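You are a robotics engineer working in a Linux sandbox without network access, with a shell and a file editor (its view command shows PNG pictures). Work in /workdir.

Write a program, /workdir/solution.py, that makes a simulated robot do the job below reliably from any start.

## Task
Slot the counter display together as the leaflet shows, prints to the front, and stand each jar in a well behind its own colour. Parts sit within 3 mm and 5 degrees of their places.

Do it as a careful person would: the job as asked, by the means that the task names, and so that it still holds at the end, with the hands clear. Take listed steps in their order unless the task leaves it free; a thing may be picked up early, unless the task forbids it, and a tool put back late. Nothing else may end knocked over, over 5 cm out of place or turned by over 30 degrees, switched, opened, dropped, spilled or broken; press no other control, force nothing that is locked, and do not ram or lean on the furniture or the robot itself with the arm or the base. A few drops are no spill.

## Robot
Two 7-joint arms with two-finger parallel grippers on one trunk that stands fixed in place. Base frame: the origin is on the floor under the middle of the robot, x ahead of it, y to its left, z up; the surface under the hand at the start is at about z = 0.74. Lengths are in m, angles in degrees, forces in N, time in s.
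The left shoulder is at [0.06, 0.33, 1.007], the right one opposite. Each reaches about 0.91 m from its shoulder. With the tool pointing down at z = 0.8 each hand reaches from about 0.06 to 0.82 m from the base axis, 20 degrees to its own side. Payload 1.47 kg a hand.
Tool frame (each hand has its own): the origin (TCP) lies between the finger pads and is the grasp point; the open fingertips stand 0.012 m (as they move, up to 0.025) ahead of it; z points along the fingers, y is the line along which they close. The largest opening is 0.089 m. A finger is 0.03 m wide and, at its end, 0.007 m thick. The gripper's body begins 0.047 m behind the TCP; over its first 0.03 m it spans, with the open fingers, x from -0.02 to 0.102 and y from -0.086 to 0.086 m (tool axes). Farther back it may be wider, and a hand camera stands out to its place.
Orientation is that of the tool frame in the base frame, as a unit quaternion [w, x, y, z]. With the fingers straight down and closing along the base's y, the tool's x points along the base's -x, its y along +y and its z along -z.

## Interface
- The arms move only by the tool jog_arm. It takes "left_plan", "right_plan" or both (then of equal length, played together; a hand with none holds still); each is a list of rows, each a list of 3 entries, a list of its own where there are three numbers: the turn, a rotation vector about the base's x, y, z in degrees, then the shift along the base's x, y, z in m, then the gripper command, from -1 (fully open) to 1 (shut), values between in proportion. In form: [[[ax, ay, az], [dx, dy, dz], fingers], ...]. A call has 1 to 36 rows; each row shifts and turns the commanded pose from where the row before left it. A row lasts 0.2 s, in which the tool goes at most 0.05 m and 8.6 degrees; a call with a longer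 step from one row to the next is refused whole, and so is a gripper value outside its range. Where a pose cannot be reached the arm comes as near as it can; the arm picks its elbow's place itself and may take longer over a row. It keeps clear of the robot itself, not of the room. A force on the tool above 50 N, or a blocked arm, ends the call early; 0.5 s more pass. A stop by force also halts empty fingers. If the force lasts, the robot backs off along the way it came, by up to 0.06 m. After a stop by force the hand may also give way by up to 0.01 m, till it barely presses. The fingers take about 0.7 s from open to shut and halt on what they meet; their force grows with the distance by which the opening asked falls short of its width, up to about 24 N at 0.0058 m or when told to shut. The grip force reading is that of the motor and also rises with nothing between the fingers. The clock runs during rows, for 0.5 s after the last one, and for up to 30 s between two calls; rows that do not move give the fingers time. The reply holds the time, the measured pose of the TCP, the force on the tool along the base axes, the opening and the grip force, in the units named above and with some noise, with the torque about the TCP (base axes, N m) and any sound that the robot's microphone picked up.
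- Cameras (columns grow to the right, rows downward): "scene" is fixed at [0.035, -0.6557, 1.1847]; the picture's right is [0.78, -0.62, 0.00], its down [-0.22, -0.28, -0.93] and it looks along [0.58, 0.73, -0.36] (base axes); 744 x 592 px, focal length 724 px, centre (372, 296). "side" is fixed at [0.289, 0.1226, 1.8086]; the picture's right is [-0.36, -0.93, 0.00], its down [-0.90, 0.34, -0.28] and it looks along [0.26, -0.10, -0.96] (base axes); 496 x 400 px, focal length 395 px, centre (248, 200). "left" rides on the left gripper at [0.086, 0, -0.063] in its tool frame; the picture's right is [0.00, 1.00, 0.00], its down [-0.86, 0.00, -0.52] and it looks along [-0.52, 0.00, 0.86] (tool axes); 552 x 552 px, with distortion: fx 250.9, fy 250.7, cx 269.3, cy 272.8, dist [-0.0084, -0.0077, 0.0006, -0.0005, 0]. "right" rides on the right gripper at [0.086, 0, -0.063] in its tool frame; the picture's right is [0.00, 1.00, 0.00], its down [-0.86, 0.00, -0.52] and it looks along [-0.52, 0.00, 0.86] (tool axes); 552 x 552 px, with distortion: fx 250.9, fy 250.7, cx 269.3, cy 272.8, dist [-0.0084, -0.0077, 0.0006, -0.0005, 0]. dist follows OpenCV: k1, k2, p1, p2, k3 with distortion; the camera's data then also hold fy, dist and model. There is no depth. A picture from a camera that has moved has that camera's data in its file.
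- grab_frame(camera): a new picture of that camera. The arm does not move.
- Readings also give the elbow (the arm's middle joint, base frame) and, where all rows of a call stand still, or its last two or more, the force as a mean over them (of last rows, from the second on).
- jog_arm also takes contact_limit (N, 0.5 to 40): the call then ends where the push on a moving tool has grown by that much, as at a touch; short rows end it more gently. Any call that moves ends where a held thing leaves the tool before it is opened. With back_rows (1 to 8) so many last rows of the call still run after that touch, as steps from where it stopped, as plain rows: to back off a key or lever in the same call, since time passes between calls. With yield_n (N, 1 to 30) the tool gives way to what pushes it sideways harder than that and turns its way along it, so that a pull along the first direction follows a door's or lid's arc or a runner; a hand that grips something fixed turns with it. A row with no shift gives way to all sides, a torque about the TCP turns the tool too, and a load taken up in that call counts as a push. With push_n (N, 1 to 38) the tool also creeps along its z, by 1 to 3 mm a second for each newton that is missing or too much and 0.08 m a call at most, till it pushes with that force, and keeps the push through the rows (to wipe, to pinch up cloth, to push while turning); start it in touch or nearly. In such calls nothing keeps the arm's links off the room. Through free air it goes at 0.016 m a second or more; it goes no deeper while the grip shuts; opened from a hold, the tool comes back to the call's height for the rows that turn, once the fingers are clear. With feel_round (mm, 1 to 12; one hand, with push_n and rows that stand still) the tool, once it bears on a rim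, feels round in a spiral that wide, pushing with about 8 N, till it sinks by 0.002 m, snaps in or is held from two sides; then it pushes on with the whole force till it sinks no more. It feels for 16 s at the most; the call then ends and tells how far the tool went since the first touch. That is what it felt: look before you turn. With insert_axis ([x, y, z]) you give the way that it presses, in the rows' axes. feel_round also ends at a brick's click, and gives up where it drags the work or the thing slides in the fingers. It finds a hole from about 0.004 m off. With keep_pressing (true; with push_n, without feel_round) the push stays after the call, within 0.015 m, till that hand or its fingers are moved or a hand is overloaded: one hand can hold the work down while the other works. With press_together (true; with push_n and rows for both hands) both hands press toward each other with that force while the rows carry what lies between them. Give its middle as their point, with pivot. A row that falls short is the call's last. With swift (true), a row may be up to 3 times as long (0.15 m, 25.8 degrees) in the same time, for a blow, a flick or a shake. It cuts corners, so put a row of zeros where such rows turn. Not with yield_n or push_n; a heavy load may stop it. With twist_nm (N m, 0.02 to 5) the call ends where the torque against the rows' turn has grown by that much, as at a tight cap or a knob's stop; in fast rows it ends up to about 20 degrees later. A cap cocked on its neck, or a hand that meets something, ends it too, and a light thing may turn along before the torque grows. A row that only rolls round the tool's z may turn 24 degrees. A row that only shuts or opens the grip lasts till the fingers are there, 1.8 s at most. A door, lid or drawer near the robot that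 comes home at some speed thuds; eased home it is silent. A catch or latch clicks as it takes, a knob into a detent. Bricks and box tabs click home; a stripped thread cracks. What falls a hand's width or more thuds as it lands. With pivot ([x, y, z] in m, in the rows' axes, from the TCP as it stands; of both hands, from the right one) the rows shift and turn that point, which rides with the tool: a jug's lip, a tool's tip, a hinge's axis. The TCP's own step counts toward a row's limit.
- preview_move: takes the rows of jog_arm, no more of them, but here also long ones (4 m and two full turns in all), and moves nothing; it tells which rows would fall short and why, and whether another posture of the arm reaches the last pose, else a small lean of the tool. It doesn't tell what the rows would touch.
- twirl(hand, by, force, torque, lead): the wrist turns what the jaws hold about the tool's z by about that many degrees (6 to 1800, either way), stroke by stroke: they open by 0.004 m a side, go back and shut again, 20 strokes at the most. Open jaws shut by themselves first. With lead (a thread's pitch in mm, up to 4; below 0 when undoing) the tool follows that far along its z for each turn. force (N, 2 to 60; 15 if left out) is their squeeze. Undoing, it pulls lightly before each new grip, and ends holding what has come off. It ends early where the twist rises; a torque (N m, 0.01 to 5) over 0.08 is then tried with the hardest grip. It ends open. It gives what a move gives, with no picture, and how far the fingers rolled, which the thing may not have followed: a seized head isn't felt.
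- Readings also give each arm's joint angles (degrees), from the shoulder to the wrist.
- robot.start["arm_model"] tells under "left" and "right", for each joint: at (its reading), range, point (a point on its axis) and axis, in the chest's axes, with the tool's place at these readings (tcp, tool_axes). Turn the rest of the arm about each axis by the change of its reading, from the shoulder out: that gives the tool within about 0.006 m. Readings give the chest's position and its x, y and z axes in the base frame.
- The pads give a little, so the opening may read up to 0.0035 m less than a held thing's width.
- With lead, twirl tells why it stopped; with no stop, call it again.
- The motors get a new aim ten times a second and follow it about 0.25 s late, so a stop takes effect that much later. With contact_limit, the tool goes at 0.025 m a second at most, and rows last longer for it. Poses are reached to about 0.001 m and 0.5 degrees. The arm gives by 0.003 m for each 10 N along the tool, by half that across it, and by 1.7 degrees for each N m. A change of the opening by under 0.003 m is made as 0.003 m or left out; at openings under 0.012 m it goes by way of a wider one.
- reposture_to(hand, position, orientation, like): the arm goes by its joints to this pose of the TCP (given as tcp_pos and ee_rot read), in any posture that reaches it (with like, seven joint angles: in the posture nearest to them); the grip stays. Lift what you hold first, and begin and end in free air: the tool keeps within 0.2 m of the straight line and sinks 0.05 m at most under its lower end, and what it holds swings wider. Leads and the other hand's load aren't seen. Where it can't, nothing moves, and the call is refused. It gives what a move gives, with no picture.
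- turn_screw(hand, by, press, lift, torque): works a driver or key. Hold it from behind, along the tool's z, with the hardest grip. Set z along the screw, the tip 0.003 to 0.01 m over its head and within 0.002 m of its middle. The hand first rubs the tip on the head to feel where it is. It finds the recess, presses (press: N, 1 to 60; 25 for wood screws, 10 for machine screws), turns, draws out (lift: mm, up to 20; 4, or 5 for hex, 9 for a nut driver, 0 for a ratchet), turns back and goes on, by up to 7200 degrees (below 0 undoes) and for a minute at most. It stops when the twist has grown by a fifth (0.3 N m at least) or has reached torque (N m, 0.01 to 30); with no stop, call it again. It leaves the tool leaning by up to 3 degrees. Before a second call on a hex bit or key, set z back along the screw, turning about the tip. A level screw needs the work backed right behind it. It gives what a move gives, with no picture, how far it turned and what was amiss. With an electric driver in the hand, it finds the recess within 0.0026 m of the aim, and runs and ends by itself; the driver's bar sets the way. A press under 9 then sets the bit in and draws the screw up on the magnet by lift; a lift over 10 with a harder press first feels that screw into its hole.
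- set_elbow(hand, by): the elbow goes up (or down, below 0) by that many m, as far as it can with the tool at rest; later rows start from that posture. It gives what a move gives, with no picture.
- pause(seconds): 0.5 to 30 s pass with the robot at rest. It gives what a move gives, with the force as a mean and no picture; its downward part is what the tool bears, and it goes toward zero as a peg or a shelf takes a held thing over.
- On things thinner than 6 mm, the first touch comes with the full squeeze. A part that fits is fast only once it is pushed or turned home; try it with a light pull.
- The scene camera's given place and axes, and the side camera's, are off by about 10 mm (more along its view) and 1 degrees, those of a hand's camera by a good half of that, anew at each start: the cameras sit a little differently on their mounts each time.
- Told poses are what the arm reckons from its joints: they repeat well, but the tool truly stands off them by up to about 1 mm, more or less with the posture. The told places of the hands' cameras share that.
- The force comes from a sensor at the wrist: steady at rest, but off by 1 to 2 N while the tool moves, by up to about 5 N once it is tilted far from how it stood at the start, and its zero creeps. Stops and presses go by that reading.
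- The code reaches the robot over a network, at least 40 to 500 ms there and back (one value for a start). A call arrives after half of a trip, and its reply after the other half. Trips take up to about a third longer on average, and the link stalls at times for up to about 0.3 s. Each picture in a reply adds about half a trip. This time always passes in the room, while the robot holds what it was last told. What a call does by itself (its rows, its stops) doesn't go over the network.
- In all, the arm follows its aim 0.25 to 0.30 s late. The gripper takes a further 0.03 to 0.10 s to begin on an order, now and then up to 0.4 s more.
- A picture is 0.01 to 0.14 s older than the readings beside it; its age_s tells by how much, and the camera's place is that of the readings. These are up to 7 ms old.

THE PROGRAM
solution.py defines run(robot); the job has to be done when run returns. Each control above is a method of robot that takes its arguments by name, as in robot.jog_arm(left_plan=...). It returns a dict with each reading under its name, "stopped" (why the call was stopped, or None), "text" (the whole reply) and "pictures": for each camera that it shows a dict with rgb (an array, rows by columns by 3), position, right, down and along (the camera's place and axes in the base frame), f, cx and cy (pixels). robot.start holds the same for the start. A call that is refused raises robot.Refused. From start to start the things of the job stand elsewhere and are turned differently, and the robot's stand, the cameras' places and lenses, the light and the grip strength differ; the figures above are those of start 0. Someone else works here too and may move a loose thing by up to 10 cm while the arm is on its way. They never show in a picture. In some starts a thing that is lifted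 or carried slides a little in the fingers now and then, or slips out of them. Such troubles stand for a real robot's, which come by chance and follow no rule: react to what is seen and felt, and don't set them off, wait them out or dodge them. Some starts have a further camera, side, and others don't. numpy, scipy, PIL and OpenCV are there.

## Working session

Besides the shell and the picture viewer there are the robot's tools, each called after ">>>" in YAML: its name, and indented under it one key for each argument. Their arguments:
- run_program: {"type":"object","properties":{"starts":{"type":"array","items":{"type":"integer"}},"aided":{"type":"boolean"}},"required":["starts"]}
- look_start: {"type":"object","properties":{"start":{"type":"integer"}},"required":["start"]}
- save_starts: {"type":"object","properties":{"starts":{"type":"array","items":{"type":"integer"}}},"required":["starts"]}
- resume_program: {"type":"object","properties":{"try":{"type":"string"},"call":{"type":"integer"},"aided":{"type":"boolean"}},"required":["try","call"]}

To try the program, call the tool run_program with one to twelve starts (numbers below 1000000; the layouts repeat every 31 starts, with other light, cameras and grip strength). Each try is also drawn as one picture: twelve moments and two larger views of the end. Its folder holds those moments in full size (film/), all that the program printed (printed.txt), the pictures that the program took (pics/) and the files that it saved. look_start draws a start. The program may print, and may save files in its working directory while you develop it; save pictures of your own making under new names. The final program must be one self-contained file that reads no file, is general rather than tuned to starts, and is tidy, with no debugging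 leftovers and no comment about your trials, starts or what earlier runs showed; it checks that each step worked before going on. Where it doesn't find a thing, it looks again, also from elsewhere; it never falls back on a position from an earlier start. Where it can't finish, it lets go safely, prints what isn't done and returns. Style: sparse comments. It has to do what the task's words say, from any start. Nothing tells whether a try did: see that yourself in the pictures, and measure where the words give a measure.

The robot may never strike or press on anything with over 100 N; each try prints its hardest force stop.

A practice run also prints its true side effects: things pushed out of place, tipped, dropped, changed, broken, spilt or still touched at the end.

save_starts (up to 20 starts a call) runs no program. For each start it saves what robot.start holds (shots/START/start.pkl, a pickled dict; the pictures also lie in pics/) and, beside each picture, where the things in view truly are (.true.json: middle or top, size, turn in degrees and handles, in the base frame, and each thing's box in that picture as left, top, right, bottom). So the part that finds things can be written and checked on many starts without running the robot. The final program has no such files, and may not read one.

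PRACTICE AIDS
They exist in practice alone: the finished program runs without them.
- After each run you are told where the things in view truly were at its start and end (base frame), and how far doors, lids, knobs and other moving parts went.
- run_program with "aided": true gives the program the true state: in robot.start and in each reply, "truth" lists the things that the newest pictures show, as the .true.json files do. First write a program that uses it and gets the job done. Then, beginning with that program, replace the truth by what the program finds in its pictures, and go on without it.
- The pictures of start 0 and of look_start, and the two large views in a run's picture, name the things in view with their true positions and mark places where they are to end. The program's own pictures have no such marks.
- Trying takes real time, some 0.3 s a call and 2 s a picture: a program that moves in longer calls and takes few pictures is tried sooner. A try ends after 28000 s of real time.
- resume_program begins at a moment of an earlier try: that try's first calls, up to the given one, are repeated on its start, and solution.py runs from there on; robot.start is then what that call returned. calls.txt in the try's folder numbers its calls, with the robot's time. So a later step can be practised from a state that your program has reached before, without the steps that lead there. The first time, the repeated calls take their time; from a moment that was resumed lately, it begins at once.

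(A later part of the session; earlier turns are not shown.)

```bash
cd /workdir && ls && wc -l src/*.py harness.py && cat build.sh && cat cfg.json && cat src/a_shapes.py
```

```text
ba.py
build.sh
cfg.json
dev.py
explib.py
fv.py
harness.py
kin.py
lg.sh
meas.py
old
pics
proto.py
rec.pkl
runs
shots
solution.py
src
start0
t1.py
t10.py
t2.py
t3.py
t4.py
t5.py
t6.py
t7.py
t8.py
t9.py
tools.py
v
  244 src/a_shapes.py
  415 src/b_vision.py
  285 src/c_motion.py
  284 src/d_grasps.py
  247 src/e_cell.py
  278 src/f_job.py
  259 harness.py
 2012 total
#!/bin/bash
cd /workdir
cat src/[a-z]_*.py > solution.py
[ "$1" = dev ] && cat harness.py >> solution.py
python3 -c "import solution" && rm -f log.txt
{"capture": true, "drop": {"0":[0], "1":[1], "9":[2], "3":[3], "4":[4,5,6,8,10,12,14], "6":[5,6,7,9,11,13,15], "10":[4,6,8,9,10,11], "15":[7,8,9,12,13,14], "all":[5,6,7,8,10,12,14]}}
"""Slots the counter display together and stocks it. Lengths are in mm, angles in degrees."""
import contextlib
import functools
import itertools
from collections import namedtuple

import cv2
import numpy as np
from scipy import ndimage
from scipy.spatial.transform import Rotation

X, Y, Z = np.eye(3)
DARK, PRINT, WHITE = range(3)
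HUES = {"pine": 138, "lemon": 50, "rose": 330, "lake": 222}
CROSS_BOARDS = ("back", "header", "riser", "front")
TABLE = 740.0
BASE_THICK, GROOVE_DEPTH, SPAN = 20.0, 14.0, 110.0
DECK_THICK, WELL_DEPTH, WELLS = 15.0, 11.0, (78.0, 26.0, -26.0, -78.0)
JAR_RADIUS, JAR_HEIGHT, JAR_BAND, JAR_CAP = 18.0, 57.0, (11.5, 19.7), 44.3


class Trouble(Exception):
    """A step did not work out."""


def pose(p=(0, 0, 0), turn=(0, 0, 0)):
    T = np.eye(4)
    T[:3, :3] = cv2.Rodrigues(np.radians(np.array(turn, float)))[0]
    T[:3, 3] = p
    return T


def inv(T):
    return np.linalg.inv(T)


def apply(T, points):
    return np.asarray(points, float) @ T[:3, :3].T + T[:3, 3]


def shifted(T, d):
    return pose(d) @ T


def turn_of(R):
    return Rotation.from_matrix(R[:3, :3]).as_rotvec(degrees=True)


def offset(A, B):
    """Shift and turn, in A's axes, that lead from A to B."""
    D = inv(A) @ B
    return np.r_[D[:3, 3], turn_of(D)]


def unit(v):
    return v / np.maximum(np.linalg.norm(v, axis=-1, keepdims=True), 1e-9)


def facing(p, z, y):
    """The frame at p with this z, and its y as near to the given one as can be."""
    T = pose(p)
    T[:3, 2] = unit(np.array(z, float))
    T[:3, 0] = unit(np.cross(y, T[:3, 2]))
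    T[:3, 1] = np.cross(T[:3, 2], T[:3, 0])
    return T


def gap(A, B):
    """Distance and angle between two poses."""
    d = offset(A, B)
    return np.linalg.norm(d[:3]), np.linalg.norm(d[3:])


def box(x, y, z, frame=np.eye(4)):
    lo, hi = np.sort([x, y, z], axis=1).T
    return frame @ pose((lo + hi) / 2), (hi - lo) / 2


def mirrored(half):
    return half + [(-u, v) for u, v in half[::-1]]


def rectangle(u, v, du, dv):
    return [(u - du, v - dv), (u + du, v - dv), (u + du, v + dv), (u - du, v + dv)]


def circle(u, v, r, n=28):
    return [(u + r * np.cos(a), v + r * np.sin(a)) for a in np.arange(n) * 2 * np.pi / n]


def skin(boxes, step):
    """Points on the surfaces of boxes."""
    points = []
    for T, half in boxes:
        axes = [np.linspace(-h, h, int(np.ceil(2 * h / step)) + 1) for h in half]
        grid = np.stack(np.meshgrid(*axes), -1).reshape(-1, 3)
        points.append(apply(T, grid[(np.abs(grid) >= half - 1e-6).any(1)]))
    return np.vstack(points)


class Shape:
    """Edges to look for, each between two faces, and boxes that fill the solid."""

    def __init__(self, boxes):
        self.boxes = boxes
        self.points = skin(boxes, 9)
        self.middle = np.average([T[:3, 3] for T, _ in boxes], 0, [half.prod() for _, half in boxes])
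        self.rows, self.long_edges = np.zeros((0, 22)), []

    def edge(self, a, b, face_a, face_b):
        """A face is (normal, direction into it, tone, width)."""
        length = np.linalg.norm(b - a)
        n = max(2, int(length / 4))
        faces = np.hstack([*face_a, *face_b])
        rows = [np.r_[a + (b - a) * (k + 0.7) / (n + 0.4), (b - a) / length, faces] for k in range(n)]
        self.rows = np.vstack([self.rows, rows])
        if length > 120:
            self.long_edges.append(facing((a + b) / 2, b - a, face_a[0]))

    def prism(self, outline, u, v, depth, tones, wall=WHITE, flat=False):
        """The outline runs anticlockwise round the solid in (u, v) and is drawn out along u x v."""
        w = np.cross(u, v)
        corners = [a * u + b * v for a, b in outline]
        thick = depth[1] - depth[0]
        sides = []
        for a, b in zip(corners, corners[1:] + corners[:1]):
            along, length = unit(b - a), np.linalg.norm(b - a)
            normal = np.cross(along, w)
            sides.append((a, along, normal, length))
            for d, sign, cap in zip(depth, (-1, 1), tones):
                if cap is None or length < 4.5 and len(corners) < 28:
                    continue
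                other = (sign * w, normal, wall, 10) if flat else (normal, -sign * w, wall, thick)
                self.edge(a + d * w, b + d * w, (sign * w, -normal, cap, 10), other)
        for (_, t0, n0, l0), (a, t1, n1, l1) in zip(sides[-1:] + sides, sides):
            if not flat and None not in tones and t0 @ t1 < 0.9:
                self.edge(a + depth[0] * w, a + depth[1] * w, (n0, -t0, wall, l0), (n1, t1, wall, l1))
        return self


def base_shape():
    shape = Shape([box((-93.3, 96.7), (-130, 130), (-BASE_THICK, 0))])
    shape.prism(rectangle(1.7, 0, 95, 130), X, Y, (-BASE_THICK, 0), (None, PRINT), DARK)
    for y in (SPAN, -SPAN):
        shape.prism(rectangle(0, y, 86.1, 4)[::-1], X, Y, (-GROOVE_DEPTH, 0), (None, PRINT), DARK)
    shape.prism([(-47.1, -11), (-47.1, 11), (-61.8, 0)], X, Y, (0, 0), (None, WHITE), PRINT, flat=True)
    return shape


def side_shape():
    outline = [(-84, 0), (84, 0), (84, 134), (73.5, 134), (71, 131.5), (71, 54), (65, 54), (65, 86.5),
               (62.5, 89), (47, 89), (47, 99), (44, 102), (26, 102), (23, 99), (23, 89), (7.5, 89),
               (5, 86.5), (5, 54), (-1, 54), (-1, 86.5), (-3.5, 89), (-11, 89), (-11, 44), (-26.5, 44),
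               (-26.5, 54), (-29.5, 57), (-47.5, 57), (-50.5, 54), (-50.5, 44), (-65, 44), (-67.5, 41.5),
               (-67.5, 28.5), (-73.5, 28.5), (-73.5, 41.5), (-76, 44), (-84, 44)]
    columns = [(-84, 84, 28.5), (-84, -73.5, 44), (-67.5, 84, 44), (-50.5, -26.5, 57), (-11, 84, 54),
               (-11, -1, 89), (5, 65, 89), (23, 47, 102), (71, 84, 134)]
    shape = Shape([box((a, b), (-2.5, 2.5), (0, top)) for a, b, top in columns])
    return shape.prism(outline, X, Z, (-2.5, 2.5), (PRINT, PRINT))


def cross_shape(height, slot, face=PRINT, ear=0):
    half = [(104.5, 0), (107, 2.5), (107, slot), (113, slot), (113, 2.5), (115.5, 0), (125, 0), (125, height + ear)]
    spans = [(-107, 107, 0, height), (-125, 125, slot, height), (113, 125, 0, height), (-125, -113, 0, height)]
    if ear:
        half += [(105, height + ear), (101, height + ear - 4), (101, height)]
        spans += [(101, 125, height, height + ear), (-125, -101, height, height + ear)]
    shape = Shape([box((-2.5, 2.5), (a, b), (lo, hi)) for a, b, lo, hi in spans])
    shape.prism(mirrored(half), Y, Z, (-2.5, 2.5), (face, WHITE))
    if face == WHITE:
        for y in WELLS:
            shape.prism(rectangle(y, 21.5, 23, 13.5)[::-1], Y, Z, (-2.5, -2.5), (WHITE, None), PRINT, flat=True)
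    return shape


def arch(y):
    return 91 - 20 * (y / 100) ** 2


def header_shape():
    boxes = [box((-2.5, 2.5), (y - 10, y + 10), (16, arch(abs(y) + 2) - 0.5)) for y in range(-90, 91, 20)]
    boxes += [box((x, 2 * x), (y - 9, y + 9), (0, 26)) for x in (-3, 3) for y in (-61, 61)]
    outline = [(-100, 16), (100, 16)] + [(y, arch(y)) for y in range(100, -101, -20)]
    shape = Shape(boxes).prism(outline, Y, Z, (-2.5, 2.5), (PRINT, WHITE))
    for y in (-61, 61):
        shape.prism(rectangle(y, 13, 9, 13), Y, Z, (-6, -6), (WHITE, None), PRINT, flat=True)
    return shape


def deck_shape():
    shape = Shape([box((-27, 27), (-125, 125), (0, DECK_THICK))])
    shape.prism(rectangle(0, 0, 27, 125), X, Y, (0, DECK_THICK), (WHITE, WHITE))
    for y in (SPAN, -SPAN):
        shape.prism(rectangle(0, y, 12.8, 3.3)[::-1], X, Y, (0, DECK_THICK), (WHITE, WHITE), DARK, flat=True)
    for y in WELLS:
        shape.prism(circle(0, y, 19.7, 14)[::-1], X, Y, (0, DECK_THICK), (None, WHITE), DARK, flat=True)
    return shape


def jar_shape():
    c, s = JAR_RADIUS * np.cos(np.pi / 8), JAR_RADIUS * np.sin(np.pi / 8)
    return Shape([box((-c, c), (-s, s), (0, JAR_HEIGHT), pose(turn=(0, 0, a))) for a in (0, 45, 90, 135)])


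def finger_reach(opening):
    """How far the fingertips stand ahead of the TCP."""
    return 24.7 - 13 * (max(0.0, opening - 30) / 59) ** 2


def gripper_boxes(opening):
    """The hand in its tool frame; the camera comes last."""
    tip, gap = finger_reach(opening), opening / 2
    knuckle = np.array([np.interp(opening, (0, 44, 89), v) for v in ((54, 73, 87), (-36, -47, -66))])
    boxes = [box((-23, 23), (-55, 55), (-43, -70)), box((-32, 32), (-54, 54), (-70, -110)),
             box((-38, 38), (-50, 50), (-110, -175)), box((-42, 42), (-42, 42), (-175, -280)),
             box((-61, -32), (-22, 22), (-80, -118))]
    for s in (1, -1):
        boxes += [box((-16, 16), (s * gap, s * (gap + 7)), (tip, tip - 12)),
                  box((-16, 16), (s * gap, s * (gap + 14)), (tip - 12, tip - 40)),
                  box((-15, 15), (s * (gap + 1), s * (gap + 18)), (tip - 40, -45))]
        joint = np.array([gap + 17, tip - 38])
        d = knuckle - joint
        frame = pose((0, s * joint[0], joint[1]), (np.degrees(np.arctan2(d[1], s * d[0])), 0, 0))
        boxes += [box((-8, 8), (0, np.linalg.norm(d)), (0, -12 * s), frame),
                  box((-8, 8), (s * 40, s * knuckle[0]), (knuckle[1], knuckle[1] - 10))]
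    return boxes + [box((-14, 14), (-14, 14), (2, -26), pose((86, 0, -63), (0, -31, 0)))]


SHAPES = {"base": base_shape(), "side": side_shape(), "deck": deck_shape(), "header": header_shape(),
          "back": cross_shape(153.5, 40, ear=11.5), "riser": cross_shape(89, 40),
          "front": cross_shape(44, 14.5, WHITE), "jar": jar_shape()}


class Thing:
    def __init__(self, kind, T, colour=None):
        self.kind, self.T, self.colour = kind, T, colour
        self.shape = SHAPES[kind]
        self.home, self.placed = T, False

    def boxes(self):
        return [(self.T @ T, half) for T, half in self.shape.boxes]

    def upright(self):
        return self.T[2, 2] > np.cos(np.radians(6))
```

```bash
cd /workdir && cat src/b_vision.py
```

```text
NOMINAL_MOUNT = pose((86, 0, -63), (0, -31.1, 0)) @ pose(turn=(0, 0, 90))


def hidden(points, eye, boxes):
    """Whether a box stands between each point and the eye."""
    out = np.zeros(len(points), bool)
    if not len(points):
        return out
    rays = points - eye
    centres = np.array([T[:3, 3] for T, _ in boxes]) - eye
    radii = np.linalg.norm([half for _, half in boxes], axis=1)
    along = np.clip(centres @ rays.T / (rays ** 2).sum(1), 0, 1)
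    nearest = np.linalg.norm(along[..., None] * rays - centres[:, None], axis=2).min(1)
    for T, half in itertools.compress(boxes, nearest < radii):
        o = (eye - T[:3, 3]) @ T[:3, :3]
        d = rays @ T[:3, :3] + 1e-9
        a, b = (-half - o) / d, (half - o) / d
        enter, leave = np.minimum(a, b).max(1), np.maximum(a, b).min(1)
        out |= (enter < leave) & (enter < 1) & (leave > 0)
    return out


def sample(image, px):
    m = px.reshape(-1, 2).astype(np.float32)
    n = len(m)
    m = np.vstack([m, np.zeros((-n % 512 or 512, 2), np.float32)]).reshape(-1, 512, 2)
    values = cv2.remap(image, m[..., 0], m[..., 1], cv2.INTER_LINEAR, borderMode=cv2.BORDER_REPLICATE)
    return values.reshape(-1, *image.shape[2:])[:n].reshape(px.shape[:-1] + image.shape[2:])


def hue_match(rgb, colour):
    """Chroma where the hue is that of the colour, else zero."""
    hsv = cv2.cvtColor(rgb.astype(np.float32), cv2.COLOR_RGB2HSV)
    away = np.abs((hsv[..., 0] - HUES[colour] + 180) % 360 - 180)
    return np.clip((34 - away) / 16, 0, 1) * hsv[..., 1] * hsv[..., 2]


class View:
    """A hand camera's picture. `hands` are boxes of the grippers that may stand in it."""

    def __init__(self, picture, tool, mount, hands):
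        self.tool, self.mount, self.hands = tool, mount, hands
        self.error = np.eye(4)
        self.f = np.array([picture["f"], picture.get("fy", picture["f"])])
        self.centre = np.array([picture["cx"], picture["cy"]]) - 0.5
        self.dist = picture.get("dist", np.zeros(5))
        rgb = cv2.GaussianBlur(picture["rgb"].astype(np.float32), (0, 0), 0.6)
        pale = rgb[rgb.min(2) >= np.percentile(rgb.min(2), 93)].mean(0)
        self.rgb = rgb * (pale.mean() / (pale + 0.01) * 220 / max(60.0, np.percentile(rgb.mean(2), 99))).astype(np.float32)
        self.size = np.array(rgb.shape[1::-1])
        self.layers = {}

    @property
    def camera(self):
        return self.tool @ self.error @ self.mount.T

    def layer(self, name):
        if name not in self.layers:
            r, g, b = cv2.split(self.rgb)
            if name == "white":
                self.layers[name] = self.rgb.min(2)
            elif name == "teal":
                self.layers[name] = 0.7 * g + 0.3 * b - r
            elif name == "bright":
                self.layers[name] = g
            else:
                self.layers[name] = hue_match(self.rgb, name)
        return self.layers[name]

    def project(self, points):
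        P = apply(inv(self.camera), points)
        x, y = np.moveaxis(np.clip(P[..., :2] / np.maximum(P[..., 2:], 1), -2, 2), -1, 0)
        k1, k2, p1, p2, k3 = self.dist
        r = x * x + y * y
        s = 1 + r * (k1 + r * (k2 + r * k3))
        bent = np.stack([x * s + 2 * p1 * x * y + p2 * (r + 2 * x * x),
                         y * s + 2 * p2 * x * y + p1 * (r + 2 * y * y)], -1)
        return np.where(P[..., 2:] > 10, bent * self.f + self.centre, -1e3)

    def inside(self, px, margin=4):
        return ((px > margin) & (px < self.size - 1 - margin)).all(-1)

    def on_plane(self, px, z):
        K = np.array([[self.f[0], 0, self.centre[0]], [0, self.f[1], self.centre[1]], [0, 0, 1]])
        n = cv2.undistortPoints(np.array(px, float).reshape(-1, 1, 2), K, np.array(self.dist))[:, 0]
        rays = np.c_[n, np.ones(len(n))] @ self.camera[:3, :3].T
        eye = self.camera[:3, 3]
        return eye + rays * (z - eye[2]) / rays[:, 2:]


def solid_edges(thing, eye, focal):
    """Edge points that face the eye: place, tangent, the side on which a layer is higher, that layer, a lift."""
    rows = thing.shape.rows
    P, sight = rows[:, :3], eye - rows[:, :3]
    reach = np.linalg.norm(sight, axis=1)
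    across = unit(np.cross(rows[:, 3:6], sight))
    up, faces = thing.T[2, :3], []
    for f in (rows[:, 6:14], rows[:, 14:22]):
        width = np.abs((f[:, 3:6] * across).sum(1)) * f[:, 7] * focal / reach
        shine = f[:, 6] + 1.5 * (f[:, :3] @ up > 0.6)
        faces.append(((f[:, :3] * sight).sum(1) > 0, width > 1.8, shine))
    (seen_a, wide_a, shine_a), (seen_b, wide_b, shine_b) = faces
    both = seen_a & seen_b
    face = np.where(np.where(both, shine_a > shine_b, seen_a)[:, None], rows[:, 6:14], rows[:, 14:22])
    keep = np.where(both, wide_a & wide_b & (shine_a != shine_b), seen_a & wide_a | seen_b & wide_b)
    keep &= (face[:, 6] > DARK) & (face[:, :3] @ up > -0.5)
    beside_dark = both & (np.minimum(rows[:, 12], rows[:, 20]) == DARK)
    layer = np.where(face[:, 6] == WHITE, "white", np.where(beside_dark, "bright", "teal"))
    return P[keep], rows[keep, 3:6], face[keep, 3:6], layer[keep], (face[:, 3:6] * 0.6 + face[:, :3] * 0.3)[keep]


def jar_edges(thing, eye):
    """Like solid_edges, for the outline of a jar's cap, its label and the band under it."""
    bearing, reach = np.arctan2(eye[1], eye[0]), max(np.hypot(*eye[:2]), JAR_RADIUS + 0.01)
    limb, above = np.arccos(JAR_RADIUS / reach), eye[2] > JAR_HEIGHT
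    radius, rows = JAR_RADIUS - 0.3, []
    for a in np.linspace(-np.pi, np.pi, 48, endpoint=False):
        out = np.array([np.cos(bearing + a), np.sin(bearing + a), 0])
        rings = [(JAR_HEIGHT - 1, -out if above else -Z)] if (abs(a) < limb) != above else []
        if abs(a) < limb - 0.3 and limb > 0.6:
            rings += [(JAR_CAP, Z), (JAR_BAND[1], -Z), (JAR_BAND[0], Z)]
        rows += [(radius * out + z * Z, np.cross(Z, out), high, thing.colour, out) for z, high in rings]
    for a in (limb, -limb) if limb > 0.6 else ():
        out = np.array([np.cos(bearing + a), np.sin(bearing + a), 0])
        for z in (*np.arange(JAR_BAND[0] + 1.5, JAR_BAND[1] - 1, 2), *np.arange(JAR_CAP + 1.5, JAR_HEIGHT - 2, 1.5)):
            rows.append((radius * out + z * Z, Z, -out, thing.colour, out))
    return tuple(np.array(column) for column in zip(*rows))


class Edges:
    """The edge points of a thing that a view should show."""

    def __init__(self, view, thing, things):
        self.view, self.thing = view, thing
        eye = view.camera[:3, 3]
        local = apply(inv(thing.T), eye)
        P, along, high, layer, lift = (jar_edges(thing, local) if thing.kind == "jar"
                                       else solid_edges(thing, local, view.f[0]))
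        px = view.project(apply(thing.T, P))
        keep = view.inside(px)
        blockers = view.hands + [b for t in {thing, *things} for b in t.boxes()]
        keep[keep] = ~hidden(apply(thing.T, (P + lift)[keep]), eye, blockers)
        px = px[keep]
        self.P, self.layer = P[keep], layer[keep]
        tangent = unit(view.project(apply(thing.T, self.P + 0.1 * along[keep])) - px)
        normal = tangent[:, ::-1] * (1, -1)
        side = view.project(apply(thing.T, self.P + 0.1 * high[keep])) - px
        self.normal = normal * np.sign((normal * side).sum(1))[:, None]

    def read(self, px):
        """The layers at pixels px[..., point, 2]."""
        values = np.zeros(px.shape[:-1], np.float32)
        for name in set(self.layer):
            values[..., self.layer == name] = sample(self.view.layer(name), px[..., self.layer == name, :])
        return values

    def scores(self, poses, width, count=150):
        """How well the edges show for each pose, from -0.5 to 1."""
        pick = np.unique(np.linspace(0, len(self.P) - 1, count).astype(int))
        px = self.view.project(np.einsum("kij,nj->kni", poses[:, :3, :3], self.P[pick]) + poses[:, None, :3, 3])
        rise = np.zeros(px.shape[:-1], np.float32)
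        for name in set(self.layer[pick]):
            these = self.layer[pick] == name
            image = cv2.GaussianBlur(self.view.layer(name), (0, 0), 0.5 * width)
            step = width * self.normal[pick][these]
            rise[:, these] = sample(image, px[:, these] + step) - sample(image, px[:, these] - step)
        return (np.clip(rise / 25, -0.5, 1) * self.view.inside(px)).mean(1)

    def find(self, span):
        """Looks across each edge for the step in its layer."""
        px = self.view.project(apply(self.thing.T, self.P))
        steps = np.arange(-span - 1.5, span + 1.6, 0.5)
        line = px + steps[:, None, None] * self.normal
        beside = self.normal[:, ::-1] * (0.8, -0.8)
        profile = (self.read(line - beside) + self.read(line) + self.read(line + beside)) / 3
        slope, at = profile[4:] - profile[:-4], steps[2:-2]
        left, mid, right = slope[:-2], slope[1:-1], slope[2:]
        merit = np.where((mid >= left) & (mid > right), np.minimum(mid, 60), 0)
        k = (merit * np.exp(-0.7 * (at[1:-1, None] / span) ** 2)).argmax(0)
        n = np.arange(len(px))
        left, mid, right = left[k, n], mid[k, n], right[k, n]
        shift = at[1:-1][k] + 0.25 * (right - left) / np.maximum(2 * mid - left - right, 1e-3)
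        self.weight = np.clip((merit[k, n] - 5) / 12, 0, 1)
        self.found = px + np.where(self.weight > 0, shift, 0)[:, None] * self.normal

    def misses(self):
        return ((self.view.project(apply(self.thing.T, self.P)) - self.found) * self.normal).sum(1)

    def slopes(self, frame):
        """Change of the misses as the points shift and turn with a frame."""
        world = apply(self.thing.T, self.P)
        camera = self.view.camera
        P = apply(inv(camera), world)
        n = self.normal * self.view.f / P[:, 2:]
        pull = np.c_[n, -(n * P[:, :2]).sum(1) / P[:, 2]] @ camera[:3, :3].T @ frame[:3, :3]
        return np.c_[pull, np.radians(np.cross(apply(inv(frame), world), pull))]


class Mount:
    def __init__(self):
        self.T = NOMINAL_MOUNT.copy()


def fit(views, targets, things, spans=(4, 2.5, 1.5), arm_error=None, mounts=(), priors=None, slack=1):
    """Moves things, and cameras if asked, till the edges match.

    targets maps each thing to how far it may be off in its own axes (None: it stays).
    Returns for each the share of its edge points that were found within slack pixels, and their number.
    """
    free = [(t, "T", np.array(s, float)) for t, s in targets.items() if s is not None]
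    free += [(m, "T", np.array([7, 7, 7, 0.7, 0.7, 0.7])) for m in mounts]
    free += [(v, "error", np.array(arm_error, float)) for v in views if arm_error is not None]
    start = [np.eye(4) if key == "error" else (priors or {}).get(item, item.T) for item, key, _ in free]
    column = {item: slice(6 * i, 6 * i + 6) for i, (item, _, _) in enumerate(free)}
    stiffness = np.hstack([np.maximum(s, 1e-3) ** -2.0 for _, _, s in free] or [[]])
    for span in spans:
        sets = [e for e in (Edges(v, t, things) for v in views for t in targets) if len(e.P)]
        for e in sets:
            e.find(span)
        for _ in range(4 if free else 0):
            H = np.diag(stiffness)
            g = stiffness * np.hstack([offset(T, getattr(item, key)) for T, (item, key, _) in zip(start, free)])
            for e in sets:
                J = np.zeros((len(e.P), len(g)))
                for item, frame, sign in ((e.thing, e.thing.T, 1), (e.view.mount, e.view.camera, -1),
                                          (e.view, e.view.tool @ e.view.error, -1)):
                    if item in column:
                        J[:, column[item]] = sign * e.slopes(frame)
                r = e.misses()
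                w = e.weight / (1 + (r / (0.3 * span)) ** 2) / (0.5 + 0.2 * span) ** 2
                H += J.T @ (J * w[:, None])
                g += J.T @ (w * r)
            step = -np.linalg.solve(H, g)
            for item, key, _ in free:
                d = step[column[item]]
                setattr(item, key, getattr(item, key) @ pose(d[:3], d[3:]))
    result = {}
    for thing in targets:
        hits = np.hstack([(e.weight > 0.2) & (np.abs(e.misses()) < slack) for e in sets if e.thing is thing] or [[]])
        result[thing] = (hits.mean() if len(hits) else 0.0, len(hits))
    return result


def nearby(T, ranges, about=(0, 0, 0)):
    """Poses round T. ranges maps an axis (0-2 shift, 3-5 turn) to (extent, step)."""
    axes = [np.arange(-ranges[i][0], ranges[i][0] + 1e-6, ranges[i][1]) if i in ranges else [0.0] for i in range(6)]
    d = np.stack(np.meshgrid(*axes), -1).reshape(-1, 6)
    D = np.tile(np.eye(4), (len(d), 1, 1))
    D[:, :3, :3] = Rotation.from_rotvec(d[:, 3:], degrees=True).as_matrix()
    D[:, :3, 3] = d[:, :3]
    return T @ pose(about) @ D @ inv(pose(about))


def search(views, thing, things, poses, width, count=150):
    """Moves the thing to the pose at which its edges show best."""
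    sets = [e for e in (Edges(v, thing, things) for v in views) if len(e.P) > 8]
    if not sets:
        return 0.0
    chunks = np.array_split(poses, 1 + len(poses) // 3000)
    total = np.average([np.hstack([e.scores(c, width, count) for c in chunks]) for e in sets], 0,
                       [np.sqrt(len(e.P)) for e in sets])
    thing.T = poses[total.argmax()]
    return total.max()


def sweep(views, thing, rests, centre, extent, count=6, cell=2.0):
    """Likely poses of a thing round a centre, from its outline seen from above. rests are ways it may stand."""
    pad = 86
    nx, ny = (int(e / cell) for e in extent)
    grid = np.stack(np.meshgrid(centre[0] + cell * np.arange(-nx - pad, nx + pad + 1),
                                centre[1] + cell * np.arange(-ny - pad, ny + pad + 1), indexing="ij"), -1)
    maps = {}

    def layer_at(name, z):
        if (name, z) not in maps:
            points = np.dstack([grid, np.full(grid.shape[:2], z)])[::2, ::2]
            stack = []
            for view in views:
                px = cv2.resize(view.project(points).astype(np.float32), None, fx=2, fy=2)
                px = (px[:-1, :-1] + px[1:, 1:]) / 2
                values = cv2.remap(view.layer(name), px[..., 0], px[..., 1], cv2.INTER_LINEAR)
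                stack.append(np.where(view.inside(px), values, np.nan))
            maps[name, z] = np.array(stack, np.float32)
        return maps[name, z]

    def window(stack, p):
        i, j = np.round(p[:2] / cell).astype(int) + pad
        return stack[:, i:i + 2 * nx + 1, j:j + 2 * ny + 1]

    scores = []
    for rest in rests:
        eye = apply(inv(rest), (0, 0, 1e4))
        P, _, high, layer, _ = jar_edges(thing, eye) if thing.kind == "jar" else solid_edges(thing, eye, 1e4)
        P, high = apply(rest, P), unit(high @ rest[:3, :3].T * (1, 1, 0))
        total, seen = 0, 0
        picks = np.unique(np.linspace(0, len(P) - 1, 64).astype(int))
        for i in picks:
            stack = layer_at(layer[i], 4 * round(P[i, 2] / 4))
            rise = window(stack, P[i] + 2.4 * high[i]) - window(stack, P[i] - 3 * high[i])
            valid = np.isfinite(rise)
            total = total + np.where(valid, np.clip(rise / 40, -0.5, 1), 0).sum(0)
            seen = seen + valid.sum(0)
        scores.append(total / (seen + 0.7 * len(picks)))
    best, which = np.max(scores, 0), np.argmax(scores, 0)
    found = []
    for _ in range(count):
        i, j = np.unravel_index(best.argmax(), best.shape)
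        if best[i, j] < 0.1:
            break
        found.append(shifted(rests[which[i, j]], (*grid[i + pad, j + pad], 0)))
        along = 25 if thing.kind not in ("jar", "side") else 7
        across = 25 if thing.kind == "side" else 7
        best[max(0, i - across):i + across + 1, max(0, j - along):j + along + 1] = -1
    return found


def edge_cloud(views, heights):
    """Points on the edges in the first view, at the heights where the views from beside it agree."""
    first = views[0]
    px = np.argwhere(cv2.Canny(np.clip(first.rgb, 0, 255).astype(np.uint8), 40, 90))[:, ::-1].astype(float)
    px = px[~hidden(first.on_plane(px, heights[-1]), first.camera[:3, 3], first.hands)][::1 + len(px) // 9000]
    patch = np.array([(i, j) for i in (-2, 0, 2) for j in (-2, 0, 2)] + [(1, 0), (-1, 0), (0, 1), (0, -1)])
    wanted, costs = sample(first.rgb, px[:, None] + patch), []
    for z in heights:
        P, cost = first.on_plane(px, z), []
        for view in views[1:]:
            d = sample(view.rgb, view.project(P)[:, None] + patch) - wanted
            cost.append(np.abs(d - 0.7 * d.mean(1, keepdims=True)).mean((1, 2)))
        costs.append(np.minimum(cost, 16).mean(0))
    costs = np.array(costs)
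    k, n = np.clip(costs.argmin(0), 1, len(heights) - 2), np.arange(len(px))
    below, least, above = costs[k - 1, n], costs[k, n], costs[k + 1, n]
    z = heights[k] + (heights[1] - heights[0]) * 0.5 * (below - above) / np.maximum(below + above - 2 * least, 1e-3)
    good = (least < np.minimum(below, above)) & (least < 0.62 * np.median(costs, 0))
    return first.on_plane(px[good], z[good, None])


def straight_runs(cloud, count):
    """Frames whose z lies along the longest rows of points."""
    random = np.random.default_rng(0)
    for _ in range(count):
        if len(cloud) < 20:
            return
        a, b = cloud[random.integers(len(cloud), size=(2, 2500))]
        length = np.linalg.norm(b - a, axis=1)
        a, along, length = (v[(length > 30) & (length < 250)] for v in (a, unit(b - a), length))
        t = along @ cloud.T - (along * a).sum(1)[:, None]
        off = (cloud ** 2).sum(1) - 2 * a @ cloud.T + (a ** 2).sum(1)[:, None] - t ** 2
        off[(t < 0) | (t > length[:, None])] = np.inf
        if not len(off):
            return
        row = off[((off < 2.5 ** 2).sum(1) - 0.4 * (off < 7 ** 2).sum(1)).argmax()] < 2.5 ** 2
        middle = cloud[row].mean(0)
        yield facing(middle, np.linalg.svd(cloud[row] - middle, full_matrices=False)[2][0], Z + 0.01 * X)
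        cloud = cloud[~row]


def outline_poses(shape, cloud, count, cell=2.0):
    """Poses that lay a shape's edges on the points, the best first."""
    corner = cloud.min(0, initial=1e4) - 5 * cell
    cells = ((cloud - corner) / cell).astype(int)
    near = np.zeros(cells.max(0, initial=0) + 6, np.float32)
    near[tuple(cells.T)] = 1
    near = np.minimum(ndimage.gaussian_filter(near, 1.2) * 16, 1)
    near -= ndimage.uniform_filter(near, 9)
    P = shape.rows[::1 + len(shape.rows) // 150, :3].astype(np.float32)
    scored = []
    for line, edge, flip in itertools.product(straight_runs(cloud, 18), shape.long_edges, (0, 180)):
        poses = nearby(line, {2: (80, 4), 5: (180, 6)}) @ pose(turn=flip * X) @ inv(edge)
        M = ((poses[:, :3] - np.c_[np.zeros((3, 3)), corner]) / cell).astype(np.float32)
        cells = (M[:, :, :3] @ P.T + M[:, :, 3:]).astype(np.int32)
        score = near.ravel()[np.ravel_multi_index(cells.swapaxes(0, 1), near.shape, "clip")].mean(1)
        scored.append((score.max(), poses[score.argmax()]))
    found = []
    for _, T in sorted(scored, key=lambda pair: -pair[0]):
        if all(np.any(np.greater(gap(T, other), (10, 10))) for other in found):
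            found.append(T)
    return found[:count]


def jar_poses(views, thing, things, cloud, count):
    """Poses of a jar where points of its colour crowd together, the best first."""
    view = views[0]
    cloud = cloud[sample(cv2.dilate(view.layer(thing.colour), np.ones((5, 5))), view.project(cloud)) > 35]
    axes = [pose(turn=(0, 0, a))[:3, :3] @ pose(turn=(0, tilt, 0))[:3, 2]
            for tilt, n in ((0, 1), (20, 8), (45, 16), (68, 20), (90, 30), (115, 18), (150, 8), (180, 1))
            for a in np.arange(n) * 360 / n]
    for _ in range(count):
        near = np.linalg.norm(cloud[:, None] - cloud, axis=2) < 36
        if near.sum(1).max(initial=0) < 12:
            return
        crowd = near[near.sum(1).argmax()]
        centre = cloud[crowd].mean(0)
        centre += 10 * unit(centre - view.camera[:3, 3])
        cloud, scored = cloud[~crowd], []
        for axis in axes:
            thing.T = facing(centre, axis, X + 0.37 * Y) @ pose(-thing.shape.middle)
            poses = nearby(thing.T, {0: (10, 5), 1: (10, 5), 2: (20, 4)})
            scored.append((search([views[0], *views[2::2]], thing, things, poses, 3, 50), thing.T))
        yield from (T for _, T in sorted(scored, key=lambda pair: -pair[0])[:3])


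def print_shows(thing, views, things):
    """Whether a cross board's coloured face is where its pose has it."""
    agree, blockers = [], [b for t in things for b in t.boxes()]
    for view in views:
        eye = view.camera[:3, 3]
        rear = apply(inv(thing.T), eye)[0] > 0
        P = apply(thing.T, [(4 if rear else -4, y, z) for y in range(-90, 91, 6) for z in (28, 33)])
        px = view.project(P)
        rgb = sample(view.rgb, px[view.inside(px) & ~hidden(P, eye, view.hands + blockers)])
        agree += list((rgb.min(1) > 0.8 * rgb.max(1)) == rear)
    return 2 * sum(agree) >= len(agree)
```

```bash
cd /workdir && cat src/c_motion.py
```

```text
class Arm:
    """Joint model of one arm, in radians."""

    def __init__(self, model, chest):
        self.at, self.limits = np.radians(model["at"]), np.radians(model["range"])
        self.limits[5, 0] = np.radians(12)  # keeps the wrist from flipping over
        self.points = np.array(model["point"]) * 1e3 + chest
        self.axes = unit(np.array(model["axis"]))
        self.tool = pose(np.array(model["tcp"]) * 1e3 + chest, turn_of(np.array(model["tool_axes"]).T))
        self.shoulder, elbow, wrist = self.points[[1, 3, 5]]
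        self.length = np.linalg.norm(elbow - self.shoulder) + np.linalg.norm(wrist - elbow)
        local = apply(inv(self.tool), wrist)
        self.back, self.aside = -local[2], np.hypot(*local[:2])

    def spare(self, T):
        """How much further the wrist could stretch."""
        s = (self.shoulder - T[:3, 3]) @ T[:3, :3]
        return self.length - np.hypot(s[2] + self.back, np.hypot(*s[:2]) - self.aside)

    def frames(self, q):
        F, points, axes = np.eye(4), [], []
        for point, axis, angle in zip(self.points, self.axes, q - self.at):
            points.append(apply(F, point))
            axes.append(F[:3, :3] @ axis)
            step = pose(turn=np.degrees(angle) * axis)
            step[:3, 3] = point - step[:3, :3] @ point
            F = F @ step
        return F @ self.tool, np.array(points), np.array(axes)

    def solve(self, T, seed=None):
        """Joint angles with the elbow up, or None. The last joint may lie past its range."""
        q = seed
        if seed is None:
            d = T[:3, 3] - self.back * T[:3, 2] - self.shoulder
            q = np.array([np.arctan2(d[1], d[0]) * self.axes[0, 2], 0.3, 0, 1.6, 0, 1.2, 0])
            F, _, axes = self.frames(q)
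            q[6] = np.arctan2(np.cross(F[:3, 1], T[:3, 1]) @ axes[6], F[:3, 1] @ T[:3, 1])
        for i in range(50):
            F, points, axes = self.frames(q)
            miss = np.r_[T[:3, 3] - F[:3, 3], 250 * cv2.Rodrigues(T[:3, :3] @ F[:3, :3].T)[0].ravel()]
            if (i > 5 or seed is not None) and np.linalg.norm(miss) < 0.5:
                if seed is None:
                    q[6] = (q[6] + np.pi) % (2 * np.pi) - np.pi
                return q
            J = np.vstack([np.cross(axes, F[:3, 3] - points).T, 250 * axes.T])
            inverse = J.T @ np.linalg.inv(J @ J.T + 30 * np.eye(6))
            pull = -q * (0, 0, 0.5, 0, 0.05, 0, 0) * (i < 12 and seed is None)
            step = inverse @ miss + pull - inverse @ (J @ pull)
            q = q + step / max(1, np.abs(step).max() / 0.4)
        return None

    def margin(self, q):
        """Degrees to the nearest joint limit."""
        return -180 if q is None else np.degrees(np.min([q - self.limits[:, 0], self.limits[:, 1] - q]))

    def follow(self, poses, q):
        """Joint angles along poses, or None where they come near a limit."""
        postures, least = [], min(4, self.margin(self.solve(poses[0], q)) - 1)
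        for T in poses:
            q = self.solve(T, q)
            if q is None or self.margin(q) < least:
                return None
            postures.append(q)
        return postures

    def link_boxes(self, q):
        points = self.frames(q)[1]
        return [rod(points[a], points[b], r) for a, b, r in ((1, 3, 60), (3, 5, 52), (5, 6, 45))]

    def link_points(self, q):
        return skin(self.link_boxes(q)[1:], 36)


def rod(a, b, radius):
    return box((-radius, radius), (-radius, radius), (-radius, np.linalg.norm(b - a) + radius), facing(a, b - a, Y + 0.1))


def between(A, B, share):
    T = pose(turn=share * turn_of(B @ inv(A))) @ A
    T[:3, 3] = A[:3, 3] + share * (B[:3, 3] - A[:3, 3])
    return T


def trace(poses, step=15, turn=6):
    out = [poses[0]]
    for A, B in zip(poses, poses[1:]):
        n = max(1, int(np.ceil(np.max(np.divide(gap(A, B), (step, turn))))))
        out += [between(A, B, k / n) for k in range(1, n + 1)]
    return out


@functools.lru_cache(None)
def gripper_points(opening):
    boxes = gripper_boxes(opening)
    return np.vstack([skin(boxes[:5], 11), skin(boxes[5:], 6)])


class Room:
    """Obstacles, for measuring clearances."""

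    def __init__(self, things=(), boxes=(), floor=-np.inf):
        self.floor = floor
        solids = [(b, False) for thing in things if thing.kind != "jar" for b in thing.boxes()]
        solids += [(box((-JAR_RADIUS, JAR_RADIUS), (-JAR_RADIUS, JAR_RADIUS), (0, JAR_HEIGHT), thing.T), True)
                   for thing in things if thing.kind == "jar"]
        self.solids = solids + [(b, False) for b in boxes]
        centres = np.array([T[:3, 3] for (T, _), _ in self.solids]).reshape(-1, 3)
        spreads = np.array([np.abs(T[:3, :3]) @ half for (T, half), _ in self.solids]).reshape(-1, 3)
        self.low, self.high = centres - spreads, centres + spreads

    def depths(self, points):
        """Roughly how far each point lies outside everything."""
        least = points[:, 2] - self.floor
        for (T, half), _ in self.solids:
            least = np.minimum(least, (np.abs((points - T[:3, 3]) @ T[:3, :3]) - half).max(1))
        return least

    def clearance(self, points, far=24.0):
        """Least distance of the points from anything, below zero inside it, far at most."""
        P = np.ascontiguousarray(points.T)
        low, high = P.min(1), P.max(1)
        least = min(far, low[2] - self.floor)
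        apart = np.maximum(self.low - high, low - self.high).max(1)
        for k in np.argsort(apart):
            if apart[k] >= least or least < -3:
                break
            near = P[:, P[2] < self.high[k, 2] + max(least, 0)]
            if near.size:
                (T, half), is_round = self.solids[k]
                d = np.abs(T[:3, :3].T @ (near - T[:3, 3:]))
                d = np.array([np.hypot(d[0], d[1]), d[2]]) - half[1:, None] if is_round else d - half[:, None]
                depth = d.max(0).min()
                if depth < least:
                    least = min(least, depth if depth < 0 else np.sqrt((np.maximum(d, 0) ** 2).sum(0).min()))
        return least


def route(arm, room, points, start, goal, need=14.0, spare=3.0):
    """The shortest clear way up, across and down for the points that ride with the tool, or None."""
    ends = [(T, min(need, room.clearance(apply(T, points)) - 1)) for T in (start, goal)]
    spare = min(spare, arm.spare(start) - 0.1, arm.spare(goal) - 0.1)

    def clear(T):
        limit = min(c + 0.3 * max(0, np.linalg.norm((T - E)[:2, 3]) - 10) for E, c in ends)
        return arm.spare(T) >= spare and room.clearance(apply(T, points)) >= min(need, limit)

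    def over(T, z, back):
        return shifted(T, (-back, 0, max(0, z - T[2, 3])))

    low = min(start[2, 3], goal[2, 3])
    ways = [[start, goal]]
    for rise, back in itertools.product((0, 15, 30, 50, 75, 100, 130, 170, 220, 280), (0, 20, 60, 140)):
        a, b = over(start, low + rise, back), over(goal, low + rise, back)
        ways.append([start, a, b, goal])
        if back:
            ways += [[start, over(start, low + rise, 0), b, goal], [start, a, over(goal, low + rise, 0), goal],
                     [start, over(start, low + rise, 0), a, b, over(goal, low + rise, 0), goal]]
    ways.sort(key=lambda way: sum(np.linalg.norm((A - B)[:3, 3]) for A, B in zip(way, way[1:])) + len(way))
    known = {}

    def leg_clear(A, B):
        key = A.tobytes(), B.tobytes()
        if key not in known:
            steps = trace([A, B])
            known[key] = all(clear(steps[k]) for k in np.argsort(np.arange(len(steps)) % 4, kind="stable"))
        return known[key]

    for way in ways:
        if all(arm.spare(T) >= spare for T in way) and all(leg_clear(A, B) for A, B in zip(way, way[1:])):
            return [B for A, B in zip(way, way[1:]) if max(gap(A, B)) > 0.01]
    return None


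class Hand:
    def __init__(self, robot, name, readings):
        self.robot, self.name, self.readings = robot, name, readings
        self.side = 1 if name == "left" else -1
        self.arm = Arm(robot.start["arm_model"][name], np.array(robot.start["chest position"]) * 1e3)
        self.mount, self.other = Mount(), None
        self.aim, self.grip = self.T, -1.0
        self.held, self.grasp, self.width = None, None, 0.0

    def read(self, what):
        return np.array(self.readings[f"{self.name}_{what}"], float)

    @property
    def T(self):
        w, x, y, z = self.read("ee_rot")
        return pose(self.read("tcp_pos") * 1e3, Rotation.from_quat([x, y, z, w]).as_rotvec(degrees=True))

    @property
    def opening(self):
        return float(self.read("opening")) * 1e3

    @property
    def joints(self):
        return np.radians(self.read("joint angles"))

    def holding(self):
        return self.held is not None and self.opening > self.width - 3.6

    def boxes(self):
        T = self.T
        return [(T @ B, half) for B, half in gripper_boxes(self.opening)]

    def bulk(self):
        """Boxes round the hand and its arm, with some room to spare."""
        return [(T, half + 12) for T, half in self.boxes() + self.arm.link_boxes(self.joints)]

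    def points(self):
        points = gripper_points(round(self.opening))
        return np.vstack([points, apply(self.grasp, self.held.shape.points)]) if self.held else points

    def take(self, reply):
        self.readings.update({k: v for k, v in reply.items() if k.startswith(("left_", "right_"))})
        if self.held:
            self.held.T = self.T @ self.grasp
        return reply["stopped"]

    def rows(self, poses):
        return [[turn_of(B @ inv(A)).tolist(), ((B - A)[:3, 3] / 1e3).tolist(), self.grip]
                for A, B in zip(poses, poses[1:])]

    def can(self, way):
        rows = self.rows(trace([self.aim, *way], 400, 60))
        return "fall short" not in self.robot.preview_move(**{self.name + "_plan": rows})["text"]

    def jog(self, poses, **options):
        stopped = self.take(self.robot.jog_arm(**{self.name + "_plan": self.rows(poses)}, **options))
        astray = stopped or gap(self.T, poses[-1])[0] > 2
        self.aim = self.T if astray else between(poses[-1], self.T, 0.5)
        return not stopped

    def move(self, way, step=30, touch=None):
        """Goes through poses at step mm a row. Returns whether it got there without a stop."""
        poses = [self.aim]
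        for T in way:
            poses += trace([poses[-1], T], step, min(7.5, step))[1:] + [T]
        poses.pop()
        options = {"contact_limit": touch} if touch else {}
        if not all(self.jog(poses[k:k + 37], **options) for k in range(0, len(poses) - 1, 36)):
            return False
        if way and not touch and 2 < gap(self.T, way[-1])[0] < 10:
            self.jog([self.aim, way[-1]])
        distance, angle = gap(self.T, way[-1]) if way else (0, 0)
        return distance < 4 and angle < 2

    def open(self, width, wait=True):
        self.grip = float(np.clip(1 - 2 * width / 88.8, -1, 1))
        if width:
            self.held = None
        if wait:
            self.jog([self.aim] * 3)

    def pinch(self, thing, grip):
        """Shuts the fingers. Returns whether they have the thing."""
        self.open(0)
        if abs(self.opening - grip.width) < 3.6:
            self.held, self.grasp, self.width = thing, inv(grip.tool), grip.width
        return self.held is thing

    def ready(self, roll):
        """A pose out of the way, with the last joint near this angle, and its posture."""
        q = self.arm.solve(facing((370, 410 * self.side, 1090), -Z, Y))
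        q[6] = np.clip(roll, -2.6, 2.6)
        return self.arm.frames(q)[0], q

    def reposture(self, T, q):
        x, y, z, w = Rotation.from_matrix(T[:3, :3]).as_quat()
        try:
            stopped = self.take(self.robot.reposture_to(hand=self.name, position=(T[:3, 3] / 1e3).tolist(),
                                                        orientation=[w, x, y, z], like=np.degrees(q).tolist()))
        except self.robot.Refused:
            return False
        self.aim = self.T if stopped or gap(self.T, T)[0] > 2 else T
        return not stopped

    def look(self):
        picture = self.robot.grab_frame(camera=self.name)["pictures"][self.name]
        axes = np.array([picture["right"], picture["down"], picture["along"]]).T
        tool = pose(self.T[:3, 3], turn_of(axes @ NOMINAL_MOUNT[:3, :3].T))
        blockers = self.boxes()[:-1] + self.other.boxes() + self.other.arm.link_boxes(self.other.joints)[1:]
        return View(picture, tool, self.mount, blockers)
```

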